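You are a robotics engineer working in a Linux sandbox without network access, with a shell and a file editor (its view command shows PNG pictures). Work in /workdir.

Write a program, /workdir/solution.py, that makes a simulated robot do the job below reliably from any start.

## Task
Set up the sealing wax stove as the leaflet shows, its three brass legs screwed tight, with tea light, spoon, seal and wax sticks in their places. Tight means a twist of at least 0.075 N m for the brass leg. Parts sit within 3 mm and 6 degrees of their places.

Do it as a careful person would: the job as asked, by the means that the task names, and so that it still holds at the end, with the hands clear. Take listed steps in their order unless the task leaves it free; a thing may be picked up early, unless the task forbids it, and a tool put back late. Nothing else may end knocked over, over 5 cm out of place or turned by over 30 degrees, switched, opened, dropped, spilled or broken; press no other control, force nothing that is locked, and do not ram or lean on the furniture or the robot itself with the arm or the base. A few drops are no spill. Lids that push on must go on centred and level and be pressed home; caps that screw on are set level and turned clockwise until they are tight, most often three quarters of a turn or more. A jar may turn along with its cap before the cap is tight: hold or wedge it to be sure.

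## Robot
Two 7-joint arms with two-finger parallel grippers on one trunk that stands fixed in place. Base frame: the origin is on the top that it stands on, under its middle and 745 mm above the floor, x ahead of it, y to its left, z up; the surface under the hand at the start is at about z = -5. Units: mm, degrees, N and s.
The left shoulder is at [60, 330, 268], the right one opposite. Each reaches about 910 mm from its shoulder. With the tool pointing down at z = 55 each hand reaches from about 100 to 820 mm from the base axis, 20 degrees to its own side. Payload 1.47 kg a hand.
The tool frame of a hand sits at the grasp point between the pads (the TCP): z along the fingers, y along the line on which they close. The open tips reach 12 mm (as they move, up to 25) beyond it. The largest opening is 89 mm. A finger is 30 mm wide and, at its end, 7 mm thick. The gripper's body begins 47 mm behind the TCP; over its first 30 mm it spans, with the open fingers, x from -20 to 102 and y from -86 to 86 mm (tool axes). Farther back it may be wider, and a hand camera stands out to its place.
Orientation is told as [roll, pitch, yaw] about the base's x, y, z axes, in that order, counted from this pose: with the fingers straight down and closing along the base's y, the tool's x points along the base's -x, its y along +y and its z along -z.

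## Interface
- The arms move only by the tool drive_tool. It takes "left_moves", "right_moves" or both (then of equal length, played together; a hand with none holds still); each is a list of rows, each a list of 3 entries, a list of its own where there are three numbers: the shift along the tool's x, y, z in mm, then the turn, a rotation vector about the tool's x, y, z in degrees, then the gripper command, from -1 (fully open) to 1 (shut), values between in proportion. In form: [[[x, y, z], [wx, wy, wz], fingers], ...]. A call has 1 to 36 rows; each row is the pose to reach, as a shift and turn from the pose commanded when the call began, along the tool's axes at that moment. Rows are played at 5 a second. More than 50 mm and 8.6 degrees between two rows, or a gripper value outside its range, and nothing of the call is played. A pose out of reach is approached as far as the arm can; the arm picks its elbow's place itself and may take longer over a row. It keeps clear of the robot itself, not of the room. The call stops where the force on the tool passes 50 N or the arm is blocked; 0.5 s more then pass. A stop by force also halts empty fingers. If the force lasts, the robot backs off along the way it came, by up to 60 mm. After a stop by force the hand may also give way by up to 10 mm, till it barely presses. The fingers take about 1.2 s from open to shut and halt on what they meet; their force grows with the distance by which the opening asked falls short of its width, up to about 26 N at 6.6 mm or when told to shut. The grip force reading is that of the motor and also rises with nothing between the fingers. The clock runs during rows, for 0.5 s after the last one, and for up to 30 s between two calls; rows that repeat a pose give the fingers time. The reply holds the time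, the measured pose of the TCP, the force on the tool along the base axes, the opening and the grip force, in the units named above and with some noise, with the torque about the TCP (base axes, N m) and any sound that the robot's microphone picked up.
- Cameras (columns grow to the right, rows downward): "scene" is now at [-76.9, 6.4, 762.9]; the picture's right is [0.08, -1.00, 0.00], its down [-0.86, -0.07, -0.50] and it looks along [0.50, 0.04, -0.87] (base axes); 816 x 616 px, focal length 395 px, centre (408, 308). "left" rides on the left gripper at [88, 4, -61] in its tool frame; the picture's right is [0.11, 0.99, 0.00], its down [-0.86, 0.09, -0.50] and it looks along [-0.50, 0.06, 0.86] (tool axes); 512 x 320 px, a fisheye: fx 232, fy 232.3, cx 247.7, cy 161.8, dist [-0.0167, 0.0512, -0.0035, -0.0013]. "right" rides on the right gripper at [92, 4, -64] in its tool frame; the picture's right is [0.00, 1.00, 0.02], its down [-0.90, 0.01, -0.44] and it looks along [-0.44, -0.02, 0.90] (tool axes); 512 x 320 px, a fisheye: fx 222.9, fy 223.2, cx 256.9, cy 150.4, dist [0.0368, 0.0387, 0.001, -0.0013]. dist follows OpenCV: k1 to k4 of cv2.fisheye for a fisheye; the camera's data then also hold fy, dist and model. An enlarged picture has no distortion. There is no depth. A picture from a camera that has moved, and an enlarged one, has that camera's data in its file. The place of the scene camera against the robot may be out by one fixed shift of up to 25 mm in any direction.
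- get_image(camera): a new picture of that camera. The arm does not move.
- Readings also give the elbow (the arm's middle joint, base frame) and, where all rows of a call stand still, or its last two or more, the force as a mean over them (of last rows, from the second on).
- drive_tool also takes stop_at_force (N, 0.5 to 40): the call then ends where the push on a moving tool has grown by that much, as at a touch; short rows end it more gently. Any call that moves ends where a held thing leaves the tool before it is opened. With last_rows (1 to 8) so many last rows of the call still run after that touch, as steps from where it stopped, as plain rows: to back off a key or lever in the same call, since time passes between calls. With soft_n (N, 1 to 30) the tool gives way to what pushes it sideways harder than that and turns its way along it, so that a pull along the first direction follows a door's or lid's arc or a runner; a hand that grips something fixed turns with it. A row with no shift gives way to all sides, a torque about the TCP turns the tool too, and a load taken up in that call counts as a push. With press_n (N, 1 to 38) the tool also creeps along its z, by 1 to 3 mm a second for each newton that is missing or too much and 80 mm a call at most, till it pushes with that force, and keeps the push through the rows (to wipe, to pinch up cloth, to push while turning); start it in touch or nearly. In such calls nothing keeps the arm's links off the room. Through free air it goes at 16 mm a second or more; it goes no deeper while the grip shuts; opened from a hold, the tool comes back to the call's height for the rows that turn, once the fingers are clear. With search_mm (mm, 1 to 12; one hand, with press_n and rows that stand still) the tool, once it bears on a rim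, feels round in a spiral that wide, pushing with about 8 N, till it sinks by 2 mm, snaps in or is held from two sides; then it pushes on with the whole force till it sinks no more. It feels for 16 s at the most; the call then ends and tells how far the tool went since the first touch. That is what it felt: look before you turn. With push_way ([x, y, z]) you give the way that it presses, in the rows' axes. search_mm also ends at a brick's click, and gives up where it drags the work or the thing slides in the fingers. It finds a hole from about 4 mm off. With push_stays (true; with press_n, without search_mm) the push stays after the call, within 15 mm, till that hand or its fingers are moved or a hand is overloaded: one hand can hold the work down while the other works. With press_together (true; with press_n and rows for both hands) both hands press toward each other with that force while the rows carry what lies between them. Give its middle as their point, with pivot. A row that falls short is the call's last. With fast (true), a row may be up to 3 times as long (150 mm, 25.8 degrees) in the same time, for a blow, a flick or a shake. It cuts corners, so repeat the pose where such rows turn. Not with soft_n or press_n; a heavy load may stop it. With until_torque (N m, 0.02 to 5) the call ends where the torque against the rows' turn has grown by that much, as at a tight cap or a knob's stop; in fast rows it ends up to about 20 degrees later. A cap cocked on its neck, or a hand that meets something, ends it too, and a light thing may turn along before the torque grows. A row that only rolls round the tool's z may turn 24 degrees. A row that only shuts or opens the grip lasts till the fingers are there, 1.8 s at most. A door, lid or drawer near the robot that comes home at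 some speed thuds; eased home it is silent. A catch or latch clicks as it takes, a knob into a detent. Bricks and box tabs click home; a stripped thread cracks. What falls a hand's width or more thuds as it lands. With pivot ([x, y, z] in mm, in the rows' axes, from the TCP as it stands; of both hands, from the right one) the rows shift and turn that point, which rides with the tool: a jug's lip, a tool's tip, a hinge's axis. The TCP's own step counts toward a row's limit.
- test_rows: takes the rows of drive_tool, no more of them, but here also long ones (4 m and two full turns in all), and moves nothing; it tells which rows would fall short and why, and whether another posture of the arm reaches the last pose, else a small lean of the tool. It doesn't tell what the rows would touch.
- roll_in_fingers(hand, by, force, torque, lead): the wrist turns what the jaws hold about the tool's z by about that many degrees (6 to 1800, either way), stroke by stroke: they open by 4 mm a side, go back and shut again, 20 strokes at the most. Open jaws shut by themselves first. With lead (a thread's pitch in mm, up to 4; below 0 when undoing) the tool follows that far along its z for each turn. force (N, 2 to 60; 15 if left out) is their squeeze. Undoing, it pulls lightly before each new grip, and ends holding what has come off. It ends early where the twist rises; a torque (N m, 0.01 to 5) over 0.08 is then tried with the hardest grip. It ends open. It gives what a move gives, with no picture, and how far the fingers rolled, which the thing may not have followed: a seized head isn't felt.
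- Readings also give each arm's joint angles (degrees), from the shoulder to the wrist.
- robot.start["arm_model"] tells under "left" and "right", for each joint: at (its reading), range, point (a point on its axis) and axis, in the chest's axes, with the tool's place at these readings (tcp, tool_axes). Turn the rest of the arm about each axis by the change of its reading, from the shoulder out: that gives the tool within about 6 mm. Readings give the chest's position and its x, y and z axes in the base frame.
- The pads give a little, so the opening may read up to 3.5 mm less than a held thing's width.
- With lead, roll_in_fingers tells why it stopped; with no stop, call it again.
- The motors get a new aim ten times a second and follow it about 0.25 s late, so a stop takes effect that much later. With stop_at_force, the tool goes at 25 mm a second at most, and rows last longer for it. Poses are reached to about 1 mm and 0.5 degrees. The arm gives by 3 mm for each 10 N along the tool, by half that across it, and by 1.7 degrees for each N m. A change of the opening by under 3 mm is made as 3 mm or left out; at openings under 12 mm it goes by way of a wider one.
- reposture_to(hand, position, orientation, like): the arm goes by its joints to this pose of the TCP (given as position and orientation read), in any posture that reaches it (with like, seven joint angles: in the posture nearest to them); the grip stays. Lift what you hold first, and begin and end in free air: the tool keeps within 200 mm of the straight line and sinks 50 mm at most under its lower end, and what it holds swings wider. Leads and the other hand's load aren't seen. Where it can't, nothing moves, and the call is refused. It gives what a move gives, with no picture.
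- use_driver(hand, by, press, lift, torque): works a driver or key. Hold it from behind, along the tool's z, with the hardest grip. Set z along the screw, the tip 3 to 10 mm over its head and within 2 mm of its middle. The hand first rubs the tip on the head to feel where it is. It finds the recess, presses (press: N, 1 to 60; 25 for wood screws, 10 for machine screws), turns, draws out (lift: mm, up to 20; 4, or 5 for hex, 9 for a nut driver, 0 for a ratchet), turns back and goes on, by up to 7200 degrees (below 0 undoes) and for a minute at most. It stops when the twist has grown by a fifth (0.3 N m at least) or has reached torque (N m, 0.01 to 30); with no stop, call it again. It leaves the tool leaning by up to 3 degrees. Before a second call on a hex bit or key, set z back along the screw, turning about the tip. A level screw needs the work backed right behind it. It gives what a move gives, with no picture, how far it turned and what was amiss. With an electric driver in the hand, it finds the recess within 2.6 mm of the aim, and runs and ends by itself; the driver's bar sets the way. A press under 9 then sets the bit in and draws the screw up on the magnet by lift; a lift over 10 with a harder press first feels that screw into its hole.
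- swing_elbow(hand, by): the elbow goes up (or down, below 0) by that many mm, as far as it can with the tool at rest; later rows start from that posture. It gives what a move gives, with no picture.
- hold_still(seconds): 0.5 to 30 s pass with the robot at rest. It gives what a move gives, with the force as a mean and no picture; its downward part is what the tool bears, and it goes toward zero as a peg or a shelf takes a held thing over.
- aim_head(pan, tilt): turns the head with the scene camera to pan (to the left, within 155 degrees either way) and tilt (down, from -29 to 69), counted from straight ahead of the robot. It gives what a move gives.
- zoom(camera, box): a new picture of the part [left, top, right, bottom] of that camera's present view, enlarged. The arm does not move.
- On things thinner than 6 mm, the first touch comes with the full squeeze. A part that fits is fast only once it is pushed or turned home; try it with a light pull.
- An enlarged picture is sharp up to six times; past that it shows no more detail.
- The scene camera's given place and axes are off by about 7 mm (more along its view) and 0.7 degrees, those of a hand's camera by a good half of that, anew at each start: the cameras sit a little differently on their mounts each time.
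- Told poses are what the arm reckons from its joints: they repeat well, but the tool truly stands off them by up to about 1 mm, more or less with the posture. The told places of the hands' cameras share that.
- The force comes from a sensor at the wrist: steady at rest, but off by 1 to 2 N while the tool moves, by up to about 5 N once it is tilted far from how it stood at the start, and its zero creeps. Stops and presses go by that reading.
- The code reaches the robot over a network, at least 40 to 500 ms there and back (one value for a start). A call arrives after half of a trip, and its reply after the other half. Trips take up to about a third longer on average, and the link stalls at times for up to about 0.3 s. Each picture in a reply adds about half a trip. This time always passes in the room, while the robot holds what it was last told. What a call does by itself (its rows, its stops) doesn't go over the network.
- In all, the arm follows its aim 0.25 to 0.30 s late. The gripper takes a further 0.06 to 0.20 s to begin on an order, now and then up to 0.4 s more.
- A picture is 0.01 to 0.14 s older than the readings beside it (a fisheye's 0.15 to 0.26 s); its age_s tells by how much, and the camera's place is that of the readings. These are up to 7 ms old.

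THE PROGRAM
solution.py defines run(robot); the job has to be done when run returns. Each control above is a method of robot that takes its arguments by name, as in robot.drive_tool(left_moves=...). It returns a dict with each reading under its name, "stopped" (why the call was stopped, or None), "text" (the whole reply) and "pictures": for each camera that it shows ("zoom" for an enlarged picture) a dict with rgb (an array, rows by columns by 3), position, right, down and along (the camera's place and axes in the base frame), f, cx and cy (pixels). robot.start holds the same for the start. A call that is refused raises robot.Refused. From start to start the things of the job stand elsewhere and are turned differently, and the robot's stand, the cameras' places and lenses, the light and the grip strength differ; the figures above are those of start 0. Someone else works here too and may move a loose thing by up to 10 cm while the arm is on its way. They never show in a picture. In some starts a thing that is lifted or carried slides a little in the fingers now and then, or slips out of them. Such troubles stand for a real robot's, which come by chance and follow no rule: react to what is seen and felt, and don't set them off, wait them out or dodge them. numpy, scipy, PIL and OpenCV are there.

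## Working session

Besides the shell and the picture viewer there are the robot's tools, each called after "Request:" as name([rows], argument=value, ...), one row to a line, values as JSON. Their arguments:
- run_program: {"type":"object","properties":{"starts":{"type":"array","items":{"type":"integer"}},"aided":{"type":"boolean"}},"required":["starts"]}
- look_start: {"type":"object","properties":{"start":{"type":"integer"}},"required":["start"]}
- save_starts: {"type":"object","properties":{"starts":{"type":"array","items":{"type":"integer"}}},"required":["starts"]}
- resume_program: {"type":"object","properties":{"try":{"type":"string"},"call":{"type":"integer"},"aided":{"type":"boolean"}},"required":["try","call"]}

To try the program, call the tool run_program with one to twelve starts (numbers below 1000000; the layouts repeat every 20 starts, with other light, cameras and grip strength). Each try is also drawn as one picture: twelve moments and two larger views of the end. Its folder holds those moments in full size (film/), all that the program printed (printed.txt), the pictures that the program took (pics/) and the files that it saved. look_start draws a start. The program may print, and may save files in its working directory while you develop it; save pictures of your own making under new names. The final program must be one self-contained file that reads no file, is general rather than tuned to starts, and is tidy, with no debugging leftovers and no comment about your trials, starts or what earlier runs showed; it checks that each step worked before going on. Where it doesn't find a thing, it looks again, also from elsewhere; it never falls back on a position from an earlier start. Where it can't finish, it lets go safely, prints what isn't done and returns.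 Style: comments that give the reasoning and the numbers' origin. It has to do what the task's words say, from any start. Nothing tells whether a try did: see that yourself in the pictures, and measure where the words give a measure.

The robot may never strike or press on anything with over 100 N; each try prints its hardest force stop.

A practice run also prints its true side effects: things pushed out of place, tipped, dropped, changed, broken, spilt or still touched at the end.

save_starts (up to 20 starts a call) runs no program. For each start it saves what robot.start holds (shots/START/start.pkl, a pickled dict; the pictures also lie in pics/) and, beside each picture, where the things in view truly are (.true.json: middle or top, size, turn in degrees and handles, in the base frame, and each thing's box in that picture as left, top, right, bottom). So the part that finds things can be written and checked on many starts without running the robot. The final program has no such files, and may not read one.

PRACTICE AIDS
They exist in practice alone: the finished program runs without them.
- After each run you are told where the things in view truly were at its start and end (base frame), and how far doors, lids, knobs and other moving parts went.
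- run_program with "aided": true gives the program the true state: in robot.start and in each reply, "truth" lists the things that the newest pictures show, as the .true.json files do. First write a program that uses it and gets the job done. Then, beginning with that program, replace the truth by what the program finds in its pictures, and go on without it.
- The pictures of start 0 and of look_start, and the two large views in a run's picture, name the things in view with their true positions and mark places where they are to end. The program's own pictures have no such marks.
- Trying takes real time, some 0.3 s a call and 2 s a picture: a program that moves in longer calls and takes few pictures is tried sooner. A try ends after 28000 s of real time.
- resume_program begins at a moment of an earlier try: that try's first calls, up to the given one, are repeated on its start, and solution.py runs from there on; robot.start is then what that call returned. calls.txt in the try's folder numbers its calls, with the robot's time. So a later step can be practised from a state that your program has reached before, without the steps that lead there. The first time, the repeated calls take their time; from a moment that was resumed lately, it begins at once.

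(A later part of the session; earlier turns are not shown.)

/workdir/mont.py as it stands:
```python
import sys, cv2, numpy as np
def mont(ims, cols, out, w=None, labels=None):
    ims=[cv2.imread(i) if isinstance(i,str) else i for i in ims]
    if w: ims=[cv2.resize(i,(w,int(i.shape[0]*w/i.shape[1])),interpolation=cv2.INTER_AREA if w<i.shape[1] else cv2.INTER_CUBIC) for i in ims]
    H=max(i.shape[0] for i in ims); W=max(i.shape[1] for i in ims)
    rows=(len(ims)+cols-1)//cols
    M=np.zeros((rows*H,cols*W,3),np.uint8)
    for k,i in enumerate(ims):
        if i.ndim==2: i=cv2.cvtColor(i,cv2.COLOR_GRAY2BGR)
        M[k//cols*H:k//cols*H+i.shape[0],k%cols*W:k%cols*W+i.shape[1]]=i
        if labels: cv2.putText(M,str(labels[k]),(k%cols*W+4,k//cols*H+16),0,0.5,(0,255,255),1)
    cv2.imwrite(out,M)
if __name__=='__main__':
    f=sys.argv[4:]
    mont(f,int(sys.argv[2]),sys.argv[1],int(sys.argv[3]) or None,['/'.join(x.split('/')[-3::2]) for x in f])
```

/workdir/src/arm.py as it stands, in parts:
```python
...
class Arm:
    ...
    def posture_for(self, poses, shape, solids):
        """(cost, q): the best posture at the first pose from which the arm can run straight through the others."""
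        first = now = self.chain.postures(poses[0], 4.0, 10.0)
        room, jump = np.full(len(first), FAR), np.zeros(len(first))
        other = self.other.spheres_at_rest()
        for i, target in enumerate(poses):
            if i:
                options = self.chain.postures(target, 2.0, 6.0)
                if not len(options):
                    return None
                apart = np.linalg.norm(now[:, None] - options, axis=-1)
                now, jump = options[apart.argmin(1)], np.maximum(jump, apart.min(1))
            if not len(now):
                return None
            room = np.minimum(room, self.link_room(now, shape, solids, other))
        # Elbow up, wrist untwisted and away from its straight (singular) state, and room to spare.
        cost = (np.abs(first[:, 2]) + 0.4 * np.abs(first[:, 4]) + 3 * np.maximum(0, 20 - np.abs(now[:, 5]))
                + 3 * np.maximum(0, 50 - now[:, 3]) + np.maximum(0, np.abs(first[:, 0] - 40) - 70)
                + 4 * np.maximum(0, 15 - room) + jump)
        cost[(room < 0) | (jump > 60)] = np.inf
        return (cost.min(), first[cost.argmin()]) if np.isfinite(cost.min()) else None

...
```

```bash
cd /workdir; for s in 113 108; do grep -v '^repos.*dq [0-4] $' runs/006_start$s/log.txt | cut -c1-300; ls -la runs/006_start$s/data.pkl; done; df -h . | tail -1
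```

```text
repos l 9.7 [295.5, -55.9, 121.0] [0.3, -0.1, 0.2] F [0.2, 0.0, 0.1] [0.0, 0.03, -0.01] w 88.8 0.1 dq 8 
repos l 17.0 [295.6, -55.7, 190.6] [0.1, 0.0, -90.2] F [-0.1, 0.2, 0.1] [-0.01, -0.02, -0.02] w 88.8 0.0 dq 6 
repos l 26.3 [403.5, 30.8, 118.6] [0.3, 0.1, 22.5] F [0.1, 0.1, 0.0] [-0.02, 0.01, 0.0] w 88.8 0.1 dq 5 
repos l 30.8 [369.0, 35.0, 118.2] [0.1, 0.0, 142.4] F [0.0, 0.2, 0.0] [-0.02, 0.01, 0.0] w 88.8 0.1 dq 25 
repos r 78.5 [296.2, -56.2, 191.0] [-0.2, 0.1, 90.2] F [0.2, -0.1, 0.0] [0.02, 0.03, 0.0] w 88.8 0.0 dq 5 
repos r 82.3 [296.4, -56.1, 120.3] [0.1, -0.2, -180.0] F [0.1, -0.3, 0.0] [0.05, 0.01, 0.0] w 88.8 0.0 dq 5 
REFUSED reposture_to {'hand': 'right', 'position': [208.8968567166225, -349.6961320998705, 118.0], 'orientation': [0.0, 0.0, -110.80307691415297], 'like': [27.824340258910695, -26.863830611593016, -24.997737241045, 160.07924570898626, 164.52185093529965, -45.639454402930056, 127.0]} it found no way 
T it found no way there; nothing moved
T unreachable
REFUSED reposture_to {'hand': 'right', 'position': [145.11723791628717, -236.83764667029837, 118.0], 'orientation': [0.0, 0.0, 173.79318136541463], 'like': [80.243909118989, -32.513763070631285, -20.768667485029482, 164.36872463140014, 164.98912055478888, -47.41056501503604, -101.0]} it found no way
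T it found no way there; nothing moved
T unreachable
T unreachable
REFUSED reposture_to {'hand': 'right', 'position': [153.18596604266412, -255.1378003970465, 118.0], 'orientation': [0.0, 0.0, -126.20681863458536], 'like': [76.03305374790779, -35.479845751755704, -22.77681133196006, 165.82529020267214, 162.63218947550467, -48.807606915498184, -165.0]} it found no w
T it found no way there; nothing moved
repos r 132.1 [430.5, -63.9, 263.8] [-52.0, -16.6, 121.9] F [0.2, 0.2, -0.6] [0.04, 0.02, 0.06] w 88.8 0.2 dq 7 
-rw-r--r-- 1 agent agent 35097309 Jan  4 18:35 runs/006_start113/data.pkl
repos l 27.5 [269.7, 0.3, 121.3] [0.0, 0.1, 179.9] F [0.2, -0.1, -0.4] [0.02, 0.04, 0.01] w 88.8 0.0 dq 7 
T unreachable
T unreachable
T unreachable
REFUSED reposture_to {'hand': 'left', 'position': [147.23073487496958, 256.8529798156529, 119.0], 'orientation': [0.0, 0.0, 122.57908719357533], 'like': [79.11394213974165, -37.72704909599457, -23.10868137507373, 166.85122179732502, 161.74914906843185, -50.04265390191671, -165.0]} it found no way th
T it found no way there; nothing moved
T unreachable
few brass leg 1
repos r 86.6 [270.1, 0.2, 122.4] [-0.2, -0.2, -180.0] F [-0.1, -0.1, 0.3] [0.02, -0.01, 0.01] w 88.8 0.0 dq 7 
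repos r 126.6 [392.9, -177.0, 118.6] [-0.1, -0.1, 74.3] F [0.2, 0.2, 0.0] [-0.02, 0.01, 0.01] w 88.8 0.1 dq 5 
-rw-r--r-- 1 agent agent 34305406 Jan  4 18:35 runs/006_start108/data.pkl
/dev/vda        252G  1.6G   80G   2% /
```

```bash
cd /workdir; sed -i 's/cost\[(room < 0) | (jump > 60)\] = np.inf/cost[(room < 0) | (jump > 60) | (np.abs(first[:, 4]) > 135)] = np.inf/' src/arm.py; cat src/{kin,body,room,arm,view}.py exp/tb.py exp/e3.py > solution.py
python3 - <<'E'
import pickle,sys
sys.path.insert(0,'/workdir')
from mont import mont
d=pickle.load(open('/workdir/runs/006_start108/data.pkl','rb'))['pics']
d=[p for p in d if p['cam']!='scene']
mont([p['pic']['rgb'][:,:,::-1] for p in d],7,'/tmp/a.png',256,[p['tag'] for p in d])
E
```

```text
(no output)
```

View /tmp/a.png

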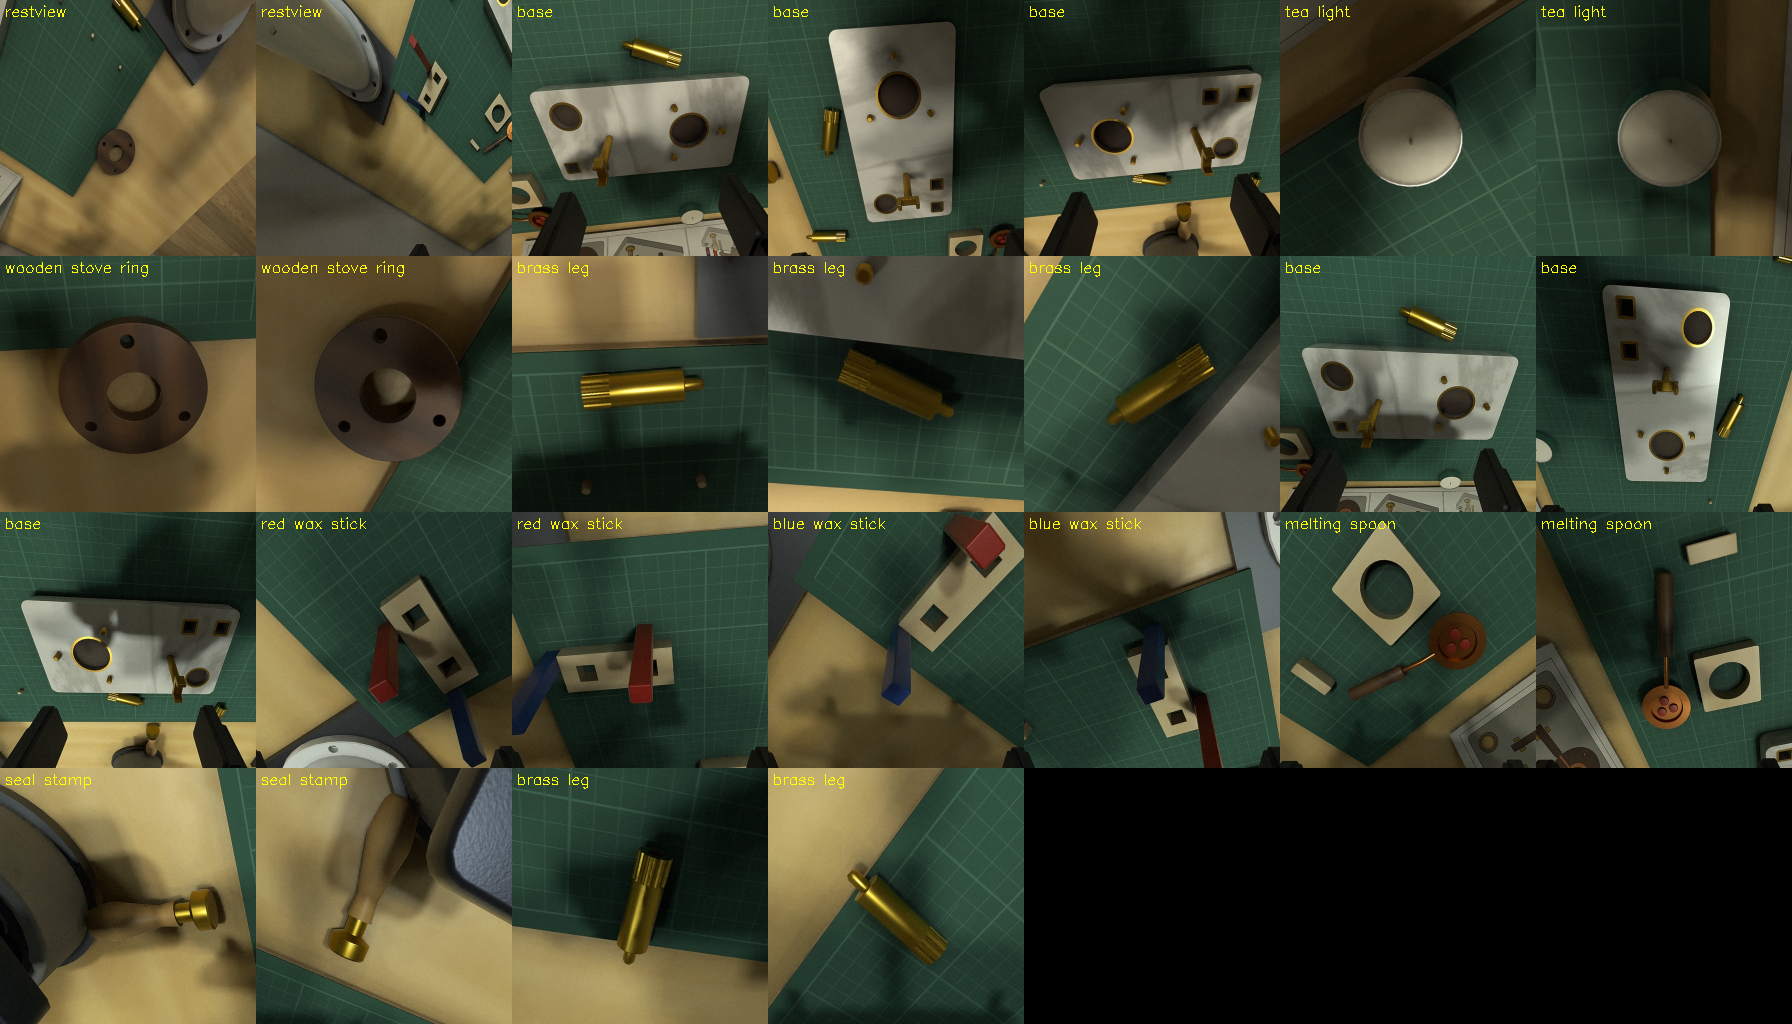

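Request:
run_program(starts=[100,101,102,103,104,105,106,107,109], aided=true)

```text
start 100: the program ran to its end; ended at 156 s after 101 calls; force stops 0; side effects: none; picture: runs/007_start100/film.png
truly, at the start (base frame, mm): red wax stick middle [274.0, -246.0, 47.0], turned -91.0 degrees; blue wax stick middle [303.0, -191.0, 47.0], turned 164.0 degrees; tea light middle [526.0, 145.0, 15.0], turned 70.0 degrees; wooden stove ring middle [425.0, 332.0, 12.0], turned 74.0 degrees; melting spoon middle [391.0, -131.0, 20.0], turned -2.0 degrees; seal stamp middle [208.0, -198.0, 46.0], turned 1.0 degrees; brass leg middle [231.0, 273.0, 10.0], turned 170.0 degrees; brass leg middle [277.0, 126.0, 15.0], turned 58.0 degrees; brass leg middle [264.0, -38.0, 15.0], turned 82.0 degrees; marble stove base middle [362.0, 31.0, 50.0], turned -96.0 degrees; green project board middle [382.0, 29.0, 8.0], turned -96.0 degrees; leaflet middle [650.0, 1.0, 128.0], turned -96.0 degrees
truly, at the end (base frame, mm): red wax stick middle [274.0, -246.0, 47.0], turned -91.0 degrees; blue wax stick middle [303.0, -191.0, 47.0], turned 164.0 degrees; tea light middle [526.0, 145.0, 15.0], turned 70.0 degrees; wooden stove ring middle [425.0, 332.0, 12.0], turned 74.0 degrees; melting spoon middle [391.0, -131.0, 20.0], turned -2.0 degrees; seal stamp middle [208.0, -198.0, 46.0], turned 1.0 degrees; brass leg middle [231.0, 273.0, 10.0], turned 170.0 degrees; brass leg middle [277.0, 126.0, 15.0], turned 58.0 degrees; brass leg middle [264.0, -38.0, 15.0], turned 82.0 degrees; marble stove base middle [362.0, 31.0, 50.0], turned -96.0 degrees; green project board middle [382.0, 29.0, 8.0], turned -96.0 degrees

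start 101: the program ran to its end; ended at 138 s after 96 calls; force stops 0; side effects: none; picture: runs/007_start101/film.png
truly, at the start (base frame, mm): red wax stick middle [249.0, -211.0, 39.0], turned 6.0 degrees; blue wax stick middle [247.0, -252.0, 39.0], turned 87.0 degrees; tea light middle [297.0, 175.0, 9.0], turned 55.0 degrees; wooden stove ring middle [466.0, 296.0, 6.0], turned -58.0 degrees; melting spoon middle [367.0, -174.0, 14.0], turned 116.0 degrees; seal stamp middle [207.0, 6.0, 38.0], turned 130.0 degrees; brass leg middle [253.0, 344.0, 2.0], turned 88.0 degrees; brass leg middle [231.0, 110.0, 8.0], turned -150.0 degrees; brass leg middle [170.0, 241.0, -3.0], turned 179.0 degrees; marble stove base middle [317.0, 11.0, 41.0], turned -93.0 degrees; leaflet middle [609.0, -5.0, 123.0], turned -94.0 degrees; green project board middle [335.0, 10.0, 2.0], turned -93.0 degrees
truly, at the end (base frame, mm): red wax stick middle [249.0, -211.0, 39.0], turned 6.0 degrees; blue wax stick middle [247.0, -252.0, 39.0], turned 87.0 degrees; tea light middle [297.0, 175.0, 9.0], turned 55.0 degrees; wooden stove ring middle [466.0, 296.0, 6.0], turned -58.0 degrees; melting spoon middle [367.0, -174.0, 14.0], turned 116.0 degrees; seal stamp middle [207.0, 6.0, 38.0], turned 130.0 degrees; brass leg middle [253.0, 344.0, 2.0], turned 88.0 degrees; brass leg middle [231.0, 110.0, 8.0], turned -150.0 degrees; brass leg middle [170.0, 241.0, -3.0], turned 179.0 degrees

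start 102: the program ran to its end; ended at 206 s after 99 calls; force stops 0; side effects: none; picture: runs/007_start102/film.png
truly, at the start (base frame, mm): red wax stick middle [247.0, -264.0, 48.0], turned 82.0 degrees; blue wax stick middle [269.0, -224.0, 48.0], turned 175.0 degrees; tea light middle [471.0, -45.0, 18.0], turned -111.0 degrees; wooden stove ring middle [447.0, 300.0, 15.0], turned -146.0 degrees; melting spoon middle [417.0, -174.0, 23.0], turned 81.0 degrees; seal stamp middle [208.0, -286.0, 47.0], turned 57.0 degrees; brass leg middle [273.0, 297.0, 18.0], turned -102.0 degrees; brass leg middle [234.0, 110.0, 18.0], turned 110.0 degrees; brass leg middle [203.0, 141.0, 18.0], turned -166.0 degrees; leaflet middle [610.0, 12.0, 132.0], turned -89.0 degrees; marble stove base middle [321.0, 6.0, 51.0], turned -89.0 degrees; green project board middle [340.0, 7.0, 12.0], turned -89.0 degrees
truly, at the end (base frame, mm): red wax stick middle [247.0, -264.0, 48.0], turned 82.0 degrees; blue wax stick middle [269.0, -224.0, 48.0], turned 175.0 degrees; tea light middle [471.0, -45.0, 18.0], turned -111.0 degrees; wooden stove ring middle [447.0, 300.0, 15.0], turned -146.0 degrees; melting spoon middle [417.0, -174.0, 23.0], turned 81.0 degrees; seal stamp middle [208.0, -286.0, 47.0], turned 57.0 degrees; brass leg middle [272.0, 297.0, 18.0], turned 169.0 degrees; brass leg middle [233.0, 110.0, 18.0], turned -160.0 degrees; brass leg middle [203.0, 140.0, 18.0], turned -76.0 degrees; leaflet middle [610.0, 12.0, 132.0], turned -89.0 degrees

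start 103: the program ran to its end; ended at 149 s after 98 calls; force stops 0; side effects: none; picture: runs/007_start103/film.png
truly, at the start (base frame, mm): red wax stick middle [261.0, -280.0, 42.0], turned -5.0 degrees; blue wax stick middle [256.0, -238.0, 42.0], turned -78.0 degrees; tea light middle [390.0, -3.0, 12.0], turned -141.0 degrees; wooden stove ring middle [325.0, 293.0, 9.0], turned 168.0 degrees; melting spoon middle [404.0, -189.0, 17.0], turned 160.0 degrees; seal stamp middle [178.0, -9.0, 41.0], turned -75.0 degrees; brass leg middle [228.0, 280.0, 12.0], turned 48.0 degrees; brass leg middle [92.0, 93.0, 0.0], turned 167.0 degrees; brass leg middle [182.0, 88.0, 12.0], turned -88.0 degrees; leaflet middle [571.0, 50.0, 126.0], turned -85.0 degrees; marble stove base middle [288.0, -6.0, 45.0], turned -84.0 degrees; green project board middle [307.0, -4.0, 6.0], turned -84.0 degrees
truly, at the end (base frame, mm): red wax stick middle [261.0, -280.0, 42.0], turned -5.0 degrees; blue wax stick middle [256.0, -238.0, 42.0], turned -78.0 degrees; tea light middle [390.0, -3.0, 12.0], turned -141.0 degrees; wooden stove ring middle [325.0, 293.0, 9.0], turned 168.0 degrees; melting spoon middle [404.0, -189.0, 17.0], turned 160.0 degrees; seal stamp middle [178.0, -9.0, 41.0], turned -75.0 degrees; brass leg middle [228.0, 280.0, 12.0], turned 48.0 degrees; brass leg middle [92.0, 93.0, 0.0], turned 167.0 degrees; brass leg middle [182.0, 88.0, 12.0], turned -88.0 degrees; leaflet middle [571.0, 50.0, 126.0], turned -85.0 degrees

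start 104: the program ran to its end; ended at 166 s after 96 calls; force stops 0; side effects: none; picture: runs/007_start104/film.png
truly, at the start (base frame, mm): red wax stick middle [255.0, -284.0, 47.0], turned 179.0 degrees; blue wax stick middle [234.0, -327.0, 47.0], turned 23.0 degrees; tea light middle [473.0, -100.0, 17.0], turned 164.0 degrees; wooden stove ring middle [369.0, 279.0, 10.0], turned -60.0 degrees; melting spoon middle [378.0, -245.0, 22.0], turned 98.0 degrees; seal stamp middle [212.0, -60.0, 46.0], turned 72.0 degrees; brass leg middle [261.0, 228.0, 17.0], turned -18.0 degrees; brass leg middle [140.0, -96.0, 6.0], turned 7.0 degrees; brass leg middle [199.0, 10.0, 17.0], turned -27.0 degrees; leaflet middle [595.0, -51.0, 131.0], turned -89.0 degrees; marble stove base middle [306.0, -57.0, 49.0], turned -89.0 degrees; green project board middle [325.0, -57.0, 11.0], turned -89.0 degrees
truly, at the end (base frame, mm): red wax stick middle [255.0, -284.0, 47.0], turned 179.0 degrees; blue wax stick middle [234.0, -327.0, 47.0], turned 23.0 degrees; tea light middle [473.0, -100.0, 17.0], turned 164.0 degrees; wooden stove ring middle [369.0, 279.0, 10.0], turned -60.0 degrees; melting spoon middle [378.0, -245.0, 22.0], turned 98.0 degrees; seal stamp middle [212.0, -60.0, 46.0], turned 72.0 degrees; brass leg middle [261.0, 228.0, 17.0], turned -18.0 degrees; brass leg middle [140.0, -96.0, 6.0], turned 7.0 degrees; brass leg middle [199.0, 10.0, 17.0], turned -27.0 degrees; leaflet middle [595.0, -51.0, 131.0], turned -89.0 degrees; marble stove base middle [306.0, -57.0, 49.0], turned -89.0 degrees; green project board middle [325.0, -57.0, 11.0], turned -89.0 degrees

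start 105: the program ran to its end; ended at 142 s after 93 calls; force stops 0; side effects: none; picture: runs/007_start105/film.png
truly, at the start (base frame, mm): red wax stick middle [275.0, -202.0, 45.0], turned 91.0 degrees; blue wax stick middle [285.0, -136.0, 45.0], turned 0.0 degrees; tea light middle [451.0, 48.0, 15.0], turned 171.0 degrees; wooden stove ring middle [362.0, 406.0, 7.0], turned -126.0 degrees; melting spoon middle [335.0, -130.0, 14.0], turned -100.0 degrees; seal stamp middle [227.0, 130.0, 44.0], turned -103.0 degrees; brass leg middle [207.0, 297.0, 15.0], turned 164.0 degrees; brass leg middle [166.0, 38.0, 4.0], turned 166.0 degrees; brass leg middle [224.0, 50.0, 15.0], turned -122.0 degrees; leaflet middle [606.0, 75.0, 129.0], turned -89.0 degrees; marble stove base middle [326.0, 64.0, 47.0], turned -89.0 degrees; green project board middle [344.0, 64.0, 9.0], turned -89.0 degrees
truly, at the end (base frame, mm): red wax stick middle [275.0, -202.0, 45.0], turned 91.0 degrees; blue wax stick middle [285.0, -136.0, 45.0], turned 0.0 degrees; tea light middle [451.0, 48.0, 15.0], turned 171.0 degrees; wooden stove ring middle [362.0, 406.0, 7.0], turned -126.0 degrees; melting spoon middle [335.0, -130.0, 14.0], turned -100.0 degrees; seal stamp middle [227.0, 130.0, 44.0], turned -103.0 degrees; brass leg middle [207.0, 297.0, 15.0], turned 164.0 degrees; brass leg middle [166.0, 38.0, 4.0], turned 166.0 degrees; brass leg middle [224.0, 50.0, 15.0], turned -122.0 degrees; leaflet middle [606.0, 75.0, 129.0], turned -89.0 degrees; marble stove base middle [326.0, 64.0, 47.0], turned -89.0 degrees; green project board middle [344.0, 64.0, 9.0], turned -89.0 degrees

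start 106: the program ran to its end; ended at 150 s after 96 calls; force stops 0; side effects: none; picture: runs/007_start106/film.png
truly, at the start (base frame, mm): red wax stick middle [266.0, -327.0, 42.0], turned -2.0 degrees; blue wax stick middle [275.0, -351.0, 42.0], turned 98.0 degrees; tea light middle [441.0, -79.0, 10.0], turned 53.0 degrees; wooden stove ring middle [396.0, 205.0, 7.0], turned -109.0 degrees; melting spoon middle [383.0, -265.0, 15.0], turned 26.0 degrees; seal stamp middle [221.0, -288.0, 41.0], turned -76.0 degrees; brass leg middle [234.0, 159.0, 10.0], turned 139.0 degrees; brass leg middle [226.0, -153.0, 10.0], turned 127.0 degrees; brass leg middle [163.0, -17.0, -2.0], turned -91.0 degrees; leaflet middle [618.0, -49.0, 123.0], turned -84.0 degrees; marble stove base middle [330.0, -77.0, 44.0], turned -84.0 degrees; green project board middle [350.0, -75.0, 3.0], turned -84.0 degrees
truly, at the end (base frame, mm): red wax stick middle [266.0, -327.0, 42.0], turned -2.0 degrees; blue wax stick middle [275.0, -351.0, 42.0], turned 98.0 degrees; tea light middle [441.0, -79.0, 10.0], turned 53.0 degrees; wooden stove ring middle [396.0, 205.0, 7.0], turned -109.0 degrees; melting spoon middle [383.0, -265.0, 15.0], turned 26.0 degrees; seal stamp middle [221.0, -288.0, 41.0], turned -76.0 degrees; brass leg middle [234.0, 159.0, 10.0], turned 139.0 degrees; brass leg middle [226.0, -153.0, 10.0], turned 127.0 degrees; brass leg middle [163.0, -17.0, -2.0], turned -91.0 degrees; marble stove base middle [330.0, -77.0, 44.0], turned -84.0 degrees; green project board middle [350.0, -75.0, 3.0], turned -84.0 degrees; leaflet middle [618.0, -49.0, 123.0], turned -84.0 degrees

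start 107: the program ran to its end; ended at 166 s after 90 calls; force stops 0; side effects: none; picture: runs/007_start107/film.png
truly, at the start (base frame, mm): red wax stick middle [299.0, -245.0, 48.0], turned -95.0 degrees; blue wax stick middle [277.0, -286.0, 48.0], turned 22.0 degrees; tea light middle [486.0, -41.0, 18.0], turned -152.0 degrees; wooden stove ring middle [440.0, 243.0, 15.0], turned -53.0 degrees; melting spoon middle [452.0, -220.0, 17.0], turned 174.0 degrees; seal stamp middle [272.0, -198.0, 47.0], turned 166.0 degrees; brass leg middle [306.0, 204.0, 18.0], turned -113.0 degrees; brass leg middle [181.0, 174.0, 6.0], turned -3.0 degrees; brass leg middle [243.0, -4.0, 18.0], turned 7.0 degrees; marble stove base middle [348.0, -13.0, 51.0], turned -88.0 degrees; leaflet middle [645.0, -11.0, 132.0], turned -89.0 degrees; green project board middle [367.0, -12.0, 11.0], turned -88.0 degrees
truly, at the end (base frame, mm): red wax stick middle [299.0, -245.0, 48.0], turned -95.0 degrees; blue wax stick middle [277.0, -286.0, 48.0], turned 22.0 degrees; tea light middle [486.0, -41.0, 18.0], turned -152.0 degrees; wooden stove ring middle [440.0, 243.0, 15.0], turned -53.0 degrees; melting spoon middle [452.0, -220.0, 17.0], turned 174.0 degrees; seal stamp middle [272.0, -198.0, 47.0], turned 166.0 degrees; brass leg middle [306.0, 204.0, 18.0], turned -113.0 degrees; brass leg middle [181.0, 174.0, 6.0], turned -3.0 degrees; brass leg middle [243.0, -4.0, 18.0], turned 7.0 degrees; marble stove base middle [348.0, -13.0, 51.0], turned -88.0 degrees; green project board middle [367.0, -12.0, 11.0], turned -88.0 degrees

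start 109: the program ran to its end; ended at 131 s after 83 calls; force stops 0; side effects: none; picture: runs/007_start109/film.png
truly, at the start (base frame, mm): red wax stick middle [287.0, -287.0, 49.0], turned 95.0 degrees; blue wax stick middle [292.0, -330.0, 49.0], turned 95.0 degrees; tea light middle [376.0, 118.0, 18.0], turned -13.0 degrees; wooden stove ring middle [371.0, 270.0, 15.0], turned -116.0 degrees; melting spoon middle [388.0, -257.0, 22.0], turned 66.0 degrees; seal stamp middle [157.0, -246.0, 10.0], turned -85.0 degrees; brass leg middle [188.0, 179.0, 17.0], turned -23.0 degrees; brass leg middle [224.0, 6.0, 17.0], turned 74.0 degrees; brass leg middle [158.0, 69.0, 5.0], turned 74.0 degrees; leaflet middle [616.0, -11.0, 131.0], turned -83.0 degrees; marble stove base middle [324.0, -43.0, 52.0], turned -85.0 degrees; green project board middle [343.0, -42.0, 11.0], turned -85.0 degrees
truly, at the end (base frame, mm): red wax stick middle [287.0, -287.0, 49.0], turned 95.0 degrees; blue wax stick middle [292.0, -330.0, 49.0], turned 95.0 degrees; tea light middle [376.0, 118.0, 18.0], turned -13.0 degrees; wooden stove ring middle [371.0, 270.0, 15.0], turned -116.0 degrees; melting spoon middle [388.0, -257.0, 22.0], turned 66.0 degrees; seal stamp middle [157.0, -246.0, 10.0], turned -85.0 degrees; brass leg middle [188.0, 179.0, 17.0], turned -23.0 degrees; brass leg middle [224.0, 6.0, 17.0], turned 74.0 degrees; brass leg middle [158.0, 69.0, 5.0], turned 74.0 degrees; marble stove base middle [324.0, -43.0, 52.0], turned -85.0 degrees; green project board middle [343.0, -42.0, 11.0], turned -85.0 degrees; leaflet middle [616.0, -11.0, 131.0], turned -83.0 degrees
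```

Request:
run_program(starts=[110,111,112,114,115,116,117,118,119], aided=true)

```text
start 110: the program ran to its end; ended at 129 s after 91 calls; force stops 0; side effects: none; picture: runs/008_start110/film.png
truly, at the start (base frame, mm): red wax stick middle [278.0, -197.0, 48.0], turned -74.0 degrees; blue wax stick middle [274.0, -156.0, 48.0], turned 98.0 degrees; tea light middle [441.0, 91.0, 18.0], turned -141.0 degrees; wooden stove ring middle [308.0, 387.0, 15.0], turned 174.0 degrees; melting spoon middle [433.0, -26.0, 17.0], turned -75.0 degrees; seal stamp middle [171.0, -157.0, 36.0], turned -7.0 degrees; brass leg middle [251.0, 316.0, 17.0], turned 161.0 degrees; brass leg middle [246.0, 206.0, 17.0], turned 15.0 degrees; brass leg middle [209.0, 86.0, 17.0], turned -95.0 degrees; leaflet middle [599.0, 98.0, 131.0], turned -86.0 degrees; marble stove base middle [310.0, 81.0, 51.0], turned -85.0 degrees; green project board middle [329.0, 82.0, 11.0], turned -85.0 degrees
truly, at the end (base frame, mm): red wax stick middle [278.0, -197.0, 48.0], turned -74.0 degrees; blue wax stick middle [274.0, -156.0, 48.0], turned 98.0 degrees; tea light middle [441.0, 91.0, 18.0], turned -141.0 degrees; wooden stove ring middle [308.0, 387.0, 15.0], turned 174.0 degrees; melting spoon middle [433.0, -26.0, 17.0], turned -75.0 degrees; seal stamp middle [171.0, -157.0, 36.0], turned -7.0 degrees; brass leg middle [251.0, 316.0, 17.0], turned 161.0 degrees; brass leg middle [246.0, 206.0, 17.0], turned 15.0 degrees; brass leg middle [209.0, 86.0, 17.0], turned -95.0 degrees; leaflet middle [599.0, 98.0, 131.0], turned -86.0 degrees; marble stove base middle [310.0, 81.0, 51.0], turned -85.0 degrees; green project board middle [329.0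, 82.0, 11.0], turned -85.0 degrees

start 111: the program ran to its end; ended at 137 s after 87 calls; force stops 0; side effects: none; picture: runs/008_start111/film.png
truly, at the start (base frame, mm): red wax stick middle [309.0, -300.0, 48.0], turned 96.0 degrees; blue wax stick middle [326.0, -254.0, 48.0], turned 100.0 degrees; tea light middle [454.0, 103.0, 17.0], turned 65.0 degrees; wooden stove ring middle [393.0, 275.0, 14.0], turned 120.0 degrees; melting spoon middle [477.0, -148.0, 16.0], turned -93.0 degrees; seal stamp middle [264.0, -102.0, 47.0], turned 17.0 degrees; brass leg middle [301.0, 204.0, 17.0], turned -152.0 degrees; brass leg middle [218.0, 92.0, 17.0], turned 99.0 degrees; brass leg middle [173.0, 75.0, 5.0], turned -50.0 degrees; marble stove base middle [340.0, -20.0, 51.0], turned -84.0 degrees; leaflet middle [627.0, 9.0, 131.0], turned -84.0 degrees; green project board middle [359.0, -18.0, 11.0], turned -84.0 degrees
truly, at the end (base frame, mm): red wax stick middle [309.0, -300.0, 48.0], turned 96.0 degrees; blue wax stick middle [326.0, -254.0, 48.0], turned 100.0 degrees; tea light middle [454.0, 103.0, 17.0], turned 65.0 degrees; wooden stove ring middle [393.0, 275.0, 14.0], turned 120.0 degrees; melting spoon middle [477.0, -148.0, 16.0], turned -93.0 degrees; seal stamp middle [264.0, -102.0, 47.0], turned 17.0 degrees; brass leg middle [301.0, 204.0, 17.0], turned -152.0 degrees; brass leg middle [218.0, 92.0, 17.0], turned 99.0 degrees; brass leg middle [173.0, 75.0, 5.0], turned -50.0 degrees; marble stove base middle [340.0, -20.0, 51.0], turned -84.0 degrees; green project board middle [359.0, -18.0, 11.0], turned -84.0 degrees

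start 112: the program ran to its end; ended at 166 s after 101 calls; force stops 0; side effects: none; picture: runs/008_start112/film.png
truly, at the start (base frame, mm): red wax stick middle [200.0, -226.0, 45.0], turned 89.0 degrees; blue wax stick middle [201.0, -184.0, 45.0], turned 89.0 degrees; tea light middle [424.0, 164.0, 13.0], turned 39.0 degrees; wooden stove ring middle [363.0, 303.0, 11.0], turned 127.0 degrees; melting spoon middle [387.0, 27.0, 13.0], turned -123.0 degrees; seal stamp middle [138.0, 196.0, 44.0], turned -40.0 degrees; brass leg middle [214.0, 344.0, 13.0], turned -106.0 degrees; brass leg middle [57.0, 41.0, 1.0], turned 163.0 degrees; brass leg middle [153.0, -130.0, 13.0], turned 122.0 degrees; leaflet middle [554.0, 45.0, 127.0], turned -92.0 degrees; marble stove base middle [264.0, 51.0, 47.0], turned -91.0 degrees; green project board middle [283.0, 50.0, 7.0], turned -91.0 degrees
truly, at the end (base frame, mm): red wax stick middle [200.0, -226.0, 45.0], turned 89.0 degrees; blue wax stick middle [201.0, -184.0, 45.0], turned 89.0 degrees; tea light middle [424.0, 164.0, 13.0], turned 39.0 degrees; wooden stove ring middle [363.0, 303.0, 11.0], turned 127.0 degrees; melting spoon middle [387.0, 27.0, 13.0], turned -123.0 degrees; seal stamp middle [138.0, 196.0, 44.0], turned -40.0 degrees; brass leg middle [214.0, 344.0, 13.0], turned -106.0 degrees; brass leg middle [57.0, 41.0, 1.0], turned 163.0 degrees; brass leg middle [153.0, -130.0, 13.0], turned 122.0 degrees; leaflet middle [554.0, 45.0, 127.0], turned -92.0 degrees; marble stove base middle [264.0, 51.0, 47.0], turned -91.0 degrees

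start 114: the program ran to its end; ended at 171 s after 99 calls; force stops 0; side effects: none; picture: runs/008_start114/film.png
truly, at the start (base frame, mm): red wax stick middle [230.0, -290.0, 49.0], turned 93.0 degrees; blue wax stick middle [207.0, -255.0, 49.0], turned 175.0 degrees; tea light middle [360.0, 127.0, 18.0], turned 151.0 degrees; wooden stove ring middle [394.0, 225.0, 16.0], turned 31.0 degrees; melting spoon middle [420.0, -3.0, 18.0], turned 69.0 degrees; seal stamp middle [193.0, 34.0, 49.0], turned 144.0 degrees; brass leg middle [236.0, 230.0, 18.0], turned -139.0 degrees; brass leg middle [238.0, 154.0, 18.0], turned 131.0 degrees; brass leg middle [149.0, 189.0, 18.0], turned -58.0 degrees; leaflet middle [572.0, -4.0, 132.0], turned -89.0 degrees; marble stove base middle [282.0, -10.0, 52.0], turned -89.0 degrees; green project board middle [302.0, -10.0, 12.0], turned -89.0 degrees
truly, at the end (base frame, mm): red wax stick middle [230.0, -290.0, 49.0], turned 93.0 degrees; blue wax stick middle [207.0, -255.0, 49.0], turned 175.0 degrees; tea light middle [360.0, 127.0, 18.0], turned 151.0 degrees; wooden stove ring middle [394.0, 225.0, 16.0], turned 31.0 degrees; melting spoon middle [420.0, -3.0, 18.0], turned 69.0 degrees; seal stamp middle [193.0, 34.0, 49.0], turned 144.0 degrees; brass leg middle [236.0, 230.0, 18.0], turned -139.0 degrees; brass leg middle [238.0, 154.0, 18.0], turned 131.0 degrees; brass leg middle [149.0, 189.0, 18.0], turned -58.0 degrees; leaflet middle [572.0, -4.0, 132.0], turned -89.0 degrees

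start 115: the program ran to its end; ended at 152 s after 97 calls; force stops 0; side effects: none; picture: runs/008_start115/film.png
truly, at the start (base frame, mm): red wax stick middle [256.0, -249.0, 41.0], turned -2.0 degrees; blue wax stick middle [257.0, -207.0, 41.0], turned 82.0 degrees; tea light middle [405.0, 68.0, 10.0], turned -43.0 degrees; wooden stove ring middle [351.0, 324.0, 7.0], turned -76.0 degrees; melting spoon middle [430.0, -51.0, 9.0], turned -106.0 degrees; seal stamp middle [268.0, 166.0, 40.0], turned 57.0 degrees; brass leg middle [218.0, 335.0, 10.0], turned -26.0 degrees; brass leg middle [155.0, 245.0, -2.0], turned 23.0 degrees; brass leg middle [238.0, 38.0, 10.0], turned 89.0 degrees; leaflet middle [612.0, 11.0, 124.0], turned -90.0 degrees; marble stove base middle [315.0, 26.0, 43.0], turned -90.0 degrees; green project board middle [335.0, 25.0, 3.0], turned -90.0 degrees
truly, at the end (base frame, mm): red wax stick middle [256.0, -249.0, 41.0], turned -2.0 degrees; blue wax stick middle [257.0, -207.0, 41.0], turned 82.0 degrees; tea light middle [405.0, 68.0, 10.0], turned -43.0 degrees; wooden stove ring middle [351.0, 324.0, 7.0], turned -76.0 degrees; melting spoon middle [430.0, -51.0, 9.0], turned -106.0 degrees; seal stamp middle [268.0, 166.0, 40.0], turned 57.0 degrees; brass leg middle [218.0, 335.0, 10.0], turned -26.0 degrees; brass leg middle [155.0, 245.0, -2.0], turned 23.0 degrees; brass leg middle [238.0, 38.0, 10.0], turned 89.0 degrees; marble stove base middle [315.0, 26.0, 43.0], turned -90.0 degrees

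start 116: the program ran to its end; ended at 172 s after 101 calls; force stops 0; side effects: none; picture: runs/008_start116/film.png
truly, at the start (base frame, mm): red wax stick middle [225.0, -414.0, 49.0], turned -4.0 degrees; blue wax stick middle [207.0, -374.0, 49.0], turned 168.0 degrees; tea light middle [392.0, 65.0, 18.0], turned -29.0 degrees; wooden stove ring middle [479.0, 106.0, 15.0], turned -21.0 degrees; melting spoon middle [311.0, -368.0, 17.0], turned -172.0 degrees; seal stamp middle [193.0, -441.0, 48.0], turned 73.0 degrees; brass leg middle [239.0, 93.0, 18.0], turned -31.0 degrees; brass leg middle [160.0, -110.0, 11.0], turned 179.0 degrees; brass leg middle [141.0, -269.0, 11.0], turned 178.0 degrees; leaflet middle [600.0, -173.0, 131.0], turned -96.0 degrees; marble stove base middle [312.0, -142.0, 52.0], turned -96.0 degrees; green project board middle [332.0, -145.0, 11.0], turned -96.0 degrees
truly, at the end (base frame, mm): red wax stick middle [225.0, -414.0, 49.0], turned -4.0 degrees; blue wax stick middle [207.0, -374.0, 49.0], turned 168.0 degrees; tea light middle [392.0, 65.0, 18.0], turned -29.0 degrees; wooden stove ring middle [479.0, 106.0, 15.0], turned -21.0 degrees; melting spoon middle [311.0, -368.0, 17.0], turned -172.0 degrees; seal stamp middle [193.0, -441.0, 48.0], turned 73.0 degrees; brass leg middle [239.0, 93.0, 18.0], turned -31.0 degrees; brass leg middle [160.0, -110.0, 11.0], turned 179.0 degrees; brass leg middle [141.0, -269.0, 11.0], turned 178.0 degrees; leaflet middle [600.0, -173.0, 131.0], turned -96.0 degrees; marble stove base middle [312.0, -142.0, 52.0], turned -96.0 degrees; green project board middle [332.0, -145.0, 11.0], turned -96.0 degrees

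start 117: the program ran to its end; ended at 153 s after 94 calls; force stops 0; side effects: none; picture: runs/008_start117/film.png
truly, at the start (base frame, mm): red wax stick middle [275.0, -232.0, 47.0], turned 168.0 degrees; blue wax stick middle [273.0, -191.0, 47.0], turned 80.0 degrees; tea light middle [322.0, 263.0, 17.0], turned 165.0 degrees; wooden stove ring middle [369.0, 335.0, 15.0], turned -132.0 degrees; melting spoon middle [375.0, -161.0, 17.0], turned -26.0 degrees; seal stamp middle [196.0, 85.0, 46.0], turned -38.0 degrees; brass leg middle [221.0, 310.0, 17.0], turned 7.0 degrees; brass leg middle [162.0, 25.0, 6.0], turned -99.0 degrees; brass leg middle [153.0, -76.0, 6.0], turned 14.0 degrees; marble stove base middle [321.0, 37.0, 50.0], turned -88.0 degrees; green project board middle [340.0, 38.0, 11.0], turned -88.0 degrees; leaflet middle [617.0, 8.0, 131.0], turned -88.0 degrees
truly, at the end (base frame, mm): red wax stick middle [275.0, -232.0, 47.0], turned 168.0 degrees; blue wax stick middle [273.0, -191.0, 47.0], turned 80.0 degrees; tea light middle [322.0, 263.0, 17.0], turned 165.0 degrees; wooden stove ring middle [369.0, 335.0, 15.0], turned -132.0 degrees; melting spoon middle [375.0, -161.0, 17.0], turned -26.0 degrees; seal stamp middle [196.0, 85.0, 46.0], turned -38.0 degrees; brass leg middle [221.0, 310.0, 17.0], turned 7.0 degrees; brass leg middle [162.0, 25.0, 6.0], turned -99.0 degrees; brass leg middle [153.0, -76.0, 6.0], turned 14.0 degrees; marble stove base middle [321.0, 37.0, 50.0], turned -88.0 degrees; green project board middle [340.0, 38.0, 11.0], turned -88.0 degrees

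start 118: the program ran to its end; ended at 149 s after 93 calls; force stops 0; side effects: none; picture: runs/008_start118/film.png
truly, at the start (base frame, mm): red wax stick middle [206.0, -248.0, 49.0], turned 176.0 degrees; blue wax stick middle [221.0, -289.0, 49.0], turned -14.0 degrees; tea light middle [422.0, 46.0, 18.0], turned -46.0 degrees; wooden stove ring middle [459.0, 235.0, 15.0], turned -60.0 degrees; melting spoon middle [415.0, -203.0, 17.0], turned 99.0 degrees; seal stamp middle [228.0, 19.0, 48.0], turned 53.0 degrees; brass leg middle [314.0, 273.0, 17.0], turned 172.0 degrees; brass leg middle [222.0, 104.0, 17.0], turned 159.0 degrees; brass leg middle [208.0, 145.0, 17.0], turned -152.0 degrees; leaflet middle [597.0, -75.0, 131.0], turned -98.0 degrees; marble stove base middle [311.0, -22.0, 51.0], turned -97.0 degrees; green project board middle [330.0, -24.0, 11.0], turned -97.0 degrees
truly, at the end (base frame, mm): red wax stick middle [206.0, -248.0, 49.0], turned 176.0 degrees; blue wax stick middle [221.0, -289.0, 49.0], turned -14.0 degrees; tea light middle [422.0, 46.0, 18.0], turned -46.0 degrees; wooden stove ring middle [459.0, 235.0, 15.0], turned -60.0 degrees; melting spoon middle [415.0, -203.0, 17.0], turned 99.0 degrees; seal stamp middle [228.0, 19.0, 48.0], turned 53.0 degrees; brass leg middle [314.0, 273.0, 17.0], turned 172.0 degrees; brass leg middle [222.0, 104.0, 17.0], turned 159.0 degrees; brass leg middle [208.0, 145.0, 17.0], turned -152.0 degrees; leaflet middle [597.0, -75.0, 131.0], turned -98.0 degrees; marble stove base middle [311.0, -22.0, 51.0], turned -97.0 degrees; green project board middle [330.0, -24.0, 11.0], turned -97.0 degrees

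start 119: the program ran to its end; ended at 178 s after 110 calls; force stops 0; side effects: pressed on wallx- with the arm or base; picture: runs/008_start119/film.png
truly, at the start (base frame, mm): red wax stick middle [207.0, -303.0, 42.0], turned -89.0 degrees; blue wax stick middle [209.0, -262.0, 42.0], turned 88.0 degrees; tea light middle [386.0, 56.0, 12.0], turned 152.0 degrees; wooden stove ring middle [297.0, 225.0, 10.0], turned 131.0 degrees; melting spoon middle [358.0, -148.0, 17.0], turned -94.0 degrees; seal stamp middle [174.0, -14.0, 41.0], turned 126.0 degrees; brass leg middle [202.0, 298.0, 1.0], turned 103.0 degrees; brass leg middle [193.0, 103.0, 12.0], turned 51.0 degrees; brass leg middle [192.0, 190.0, 12.0], turned 3.0 degrees; leaflet middle [564.0, 24.0, 126.0], turned -93.0 degrees; marble stove base middle [273.0, -40.0, 44.0], turned -92.0 degrees; green project board middle [292.0, -40.0, 6.0], turned -92.0 degrees
truly, at the end (base frame, mm): red wax stick middle [207.0, -303.0, 42.0], turned -89.0 degrees; blue wax stick middle [209.0, -262.0, 42.0], turned 88.0 degrees; tea light middle [386.0, 56.0, 12.0], turned 152.0 degrees; wooden stove ring middle [297.0, 225.0, 10.0], turned 131.0 degrees; melting spoon middle [358.0, -148.0, 17.0], turned -94.0 degrees; seal stamp middle [174.0, -14.0, 41.0], turned 126.0 degrees; brass leg middle [202.0, 298.0, 1.0], turned 103.0 degrees; brass leg middle [193.0, 103.0, 12.0], turned 51.0 degrees; brass leg middle [192.0, 190.0, 12.0], turned 3.0 degrees; leaflet middle [564.0, 24.0, 126.0], turned -93.0 degrees; marble stove base middle [273.0, -40.0, 44.0], turned -92.0 degrees; green project board middle [292.0, -40.0, 6.0], turned -92.0 degrees
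```

```bash
cd /workdir
grep -n -B2 -A3 'leant\|stopped' runs/008_start119/log.txt | cut -c1-260 | head -20; echo; grep -h 'REFUSED\|no clear way\|^few' runs/00[78]_start*/log.txt | sed -E 's/([0-9])\.[0-9]+/\1/g' | cut -c1-220; grep -ho 'dq [0-9]*' runs/00[678]_start*/log.txt | awk '{print int($2/10)*10}' | sort -n | uniq -c | tr '\n' ';'
```

```text
35-repos r 114.6 [215.9, -321.0, 119.7] [0.0, 0.0, -64.0] F [-0.3, -0.1, -0.1] [0.01, -0.05, 0.01] w 88.8 0.0 dq 2 
36-repos r 122.7 [505.5, -265.3, 332.7] [-105.2, 80.4, 83.1] F [-0.8, -0.3, -0.2] [0.05, -0.01, -0.03] w 88.8 0.0 dq 170 
37:repos r 126.4 [305.6, -233.0, 229.5] [-32.0, -34.6, 83.9] F [-1.0, 0.9, -0.2] [-0.04, -0.05, -0.12] w 88.8 0.1 dq 56 ['the right forearm leant on something, up to 202 N', 'hardest press of base, trunk or arm so far: 201 N', 'stops so far: 1', 'stopped (righ
38:T stopped (right hand): the arm was blocked (forearm on something outside); the commanded pose is now the measured one
39-repos r 129.0 [280.6, 83.5, 521.0] [-77.7, -11.4, 174.4] F [-0.2, -0.3, 0.2] [0.01, -0.02, -0.04] w 88.8 0.2 dq 2 ['hardest press of base, trunk or arm so far: 201 N', 'stops so far: 1']
40-repos r 131.2 [121.3, 82.0, 369.5] [-0.3, -0.2, -149.4] F [-0.3, 0.1, -0.2] [-0.03, -0.05, 0.01] w 88.8 0.1 dq 4 ['hardest press of base, trunk or arm so far: 201 N', 'stops so far: 1']
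41-repos r 133.3 [438.1, 25.8, 218.4] [-9.2, 25.7, -179.6] F [-0.5, 0.0, -0.2] [0.01, -0.03, -0.02] w 88.8 0.0 dq 6 ['hardest press of base, trunk or arm so far: 201 N', 'stops so far: 1']

REFUSED reposture_to {'hand': 'right', 'position': [200, -179, 122], 'orientation': [0, 0, 110], 'like': [-1, -74, 51, 170, 50, 80, 75]} it found no way there; nothing moved
REFUSED reposture_to {'hand': 'right', 'position': [265, -299, 120], 'orientation': [0, 0, -77], 'like': [-42, -77, 54, 170, 53, 83, -137]} it found no way there; nothing moved
REFUSED reposture_to {'hand': 'right', 'position': [257, -292, 126], 'orientation': [0, 0, -162], 'like': [-38, -77, 51, 170, 50, 83, -49]} it found no way there; nothing moved
few seal stamp 0
REFUSED reposture_to {'hand': 'right', 'position': [217, -195, 121], 'orientation': [0, 0, -35], 'like': [-8, -74, 52, 170, 50, 80, -145]} it found no way there; nothing moved
few brass leg 0
    724 0;     12 10;      5 20;      1 30;      1 40;      2 50;      1 70;      1 170;
```

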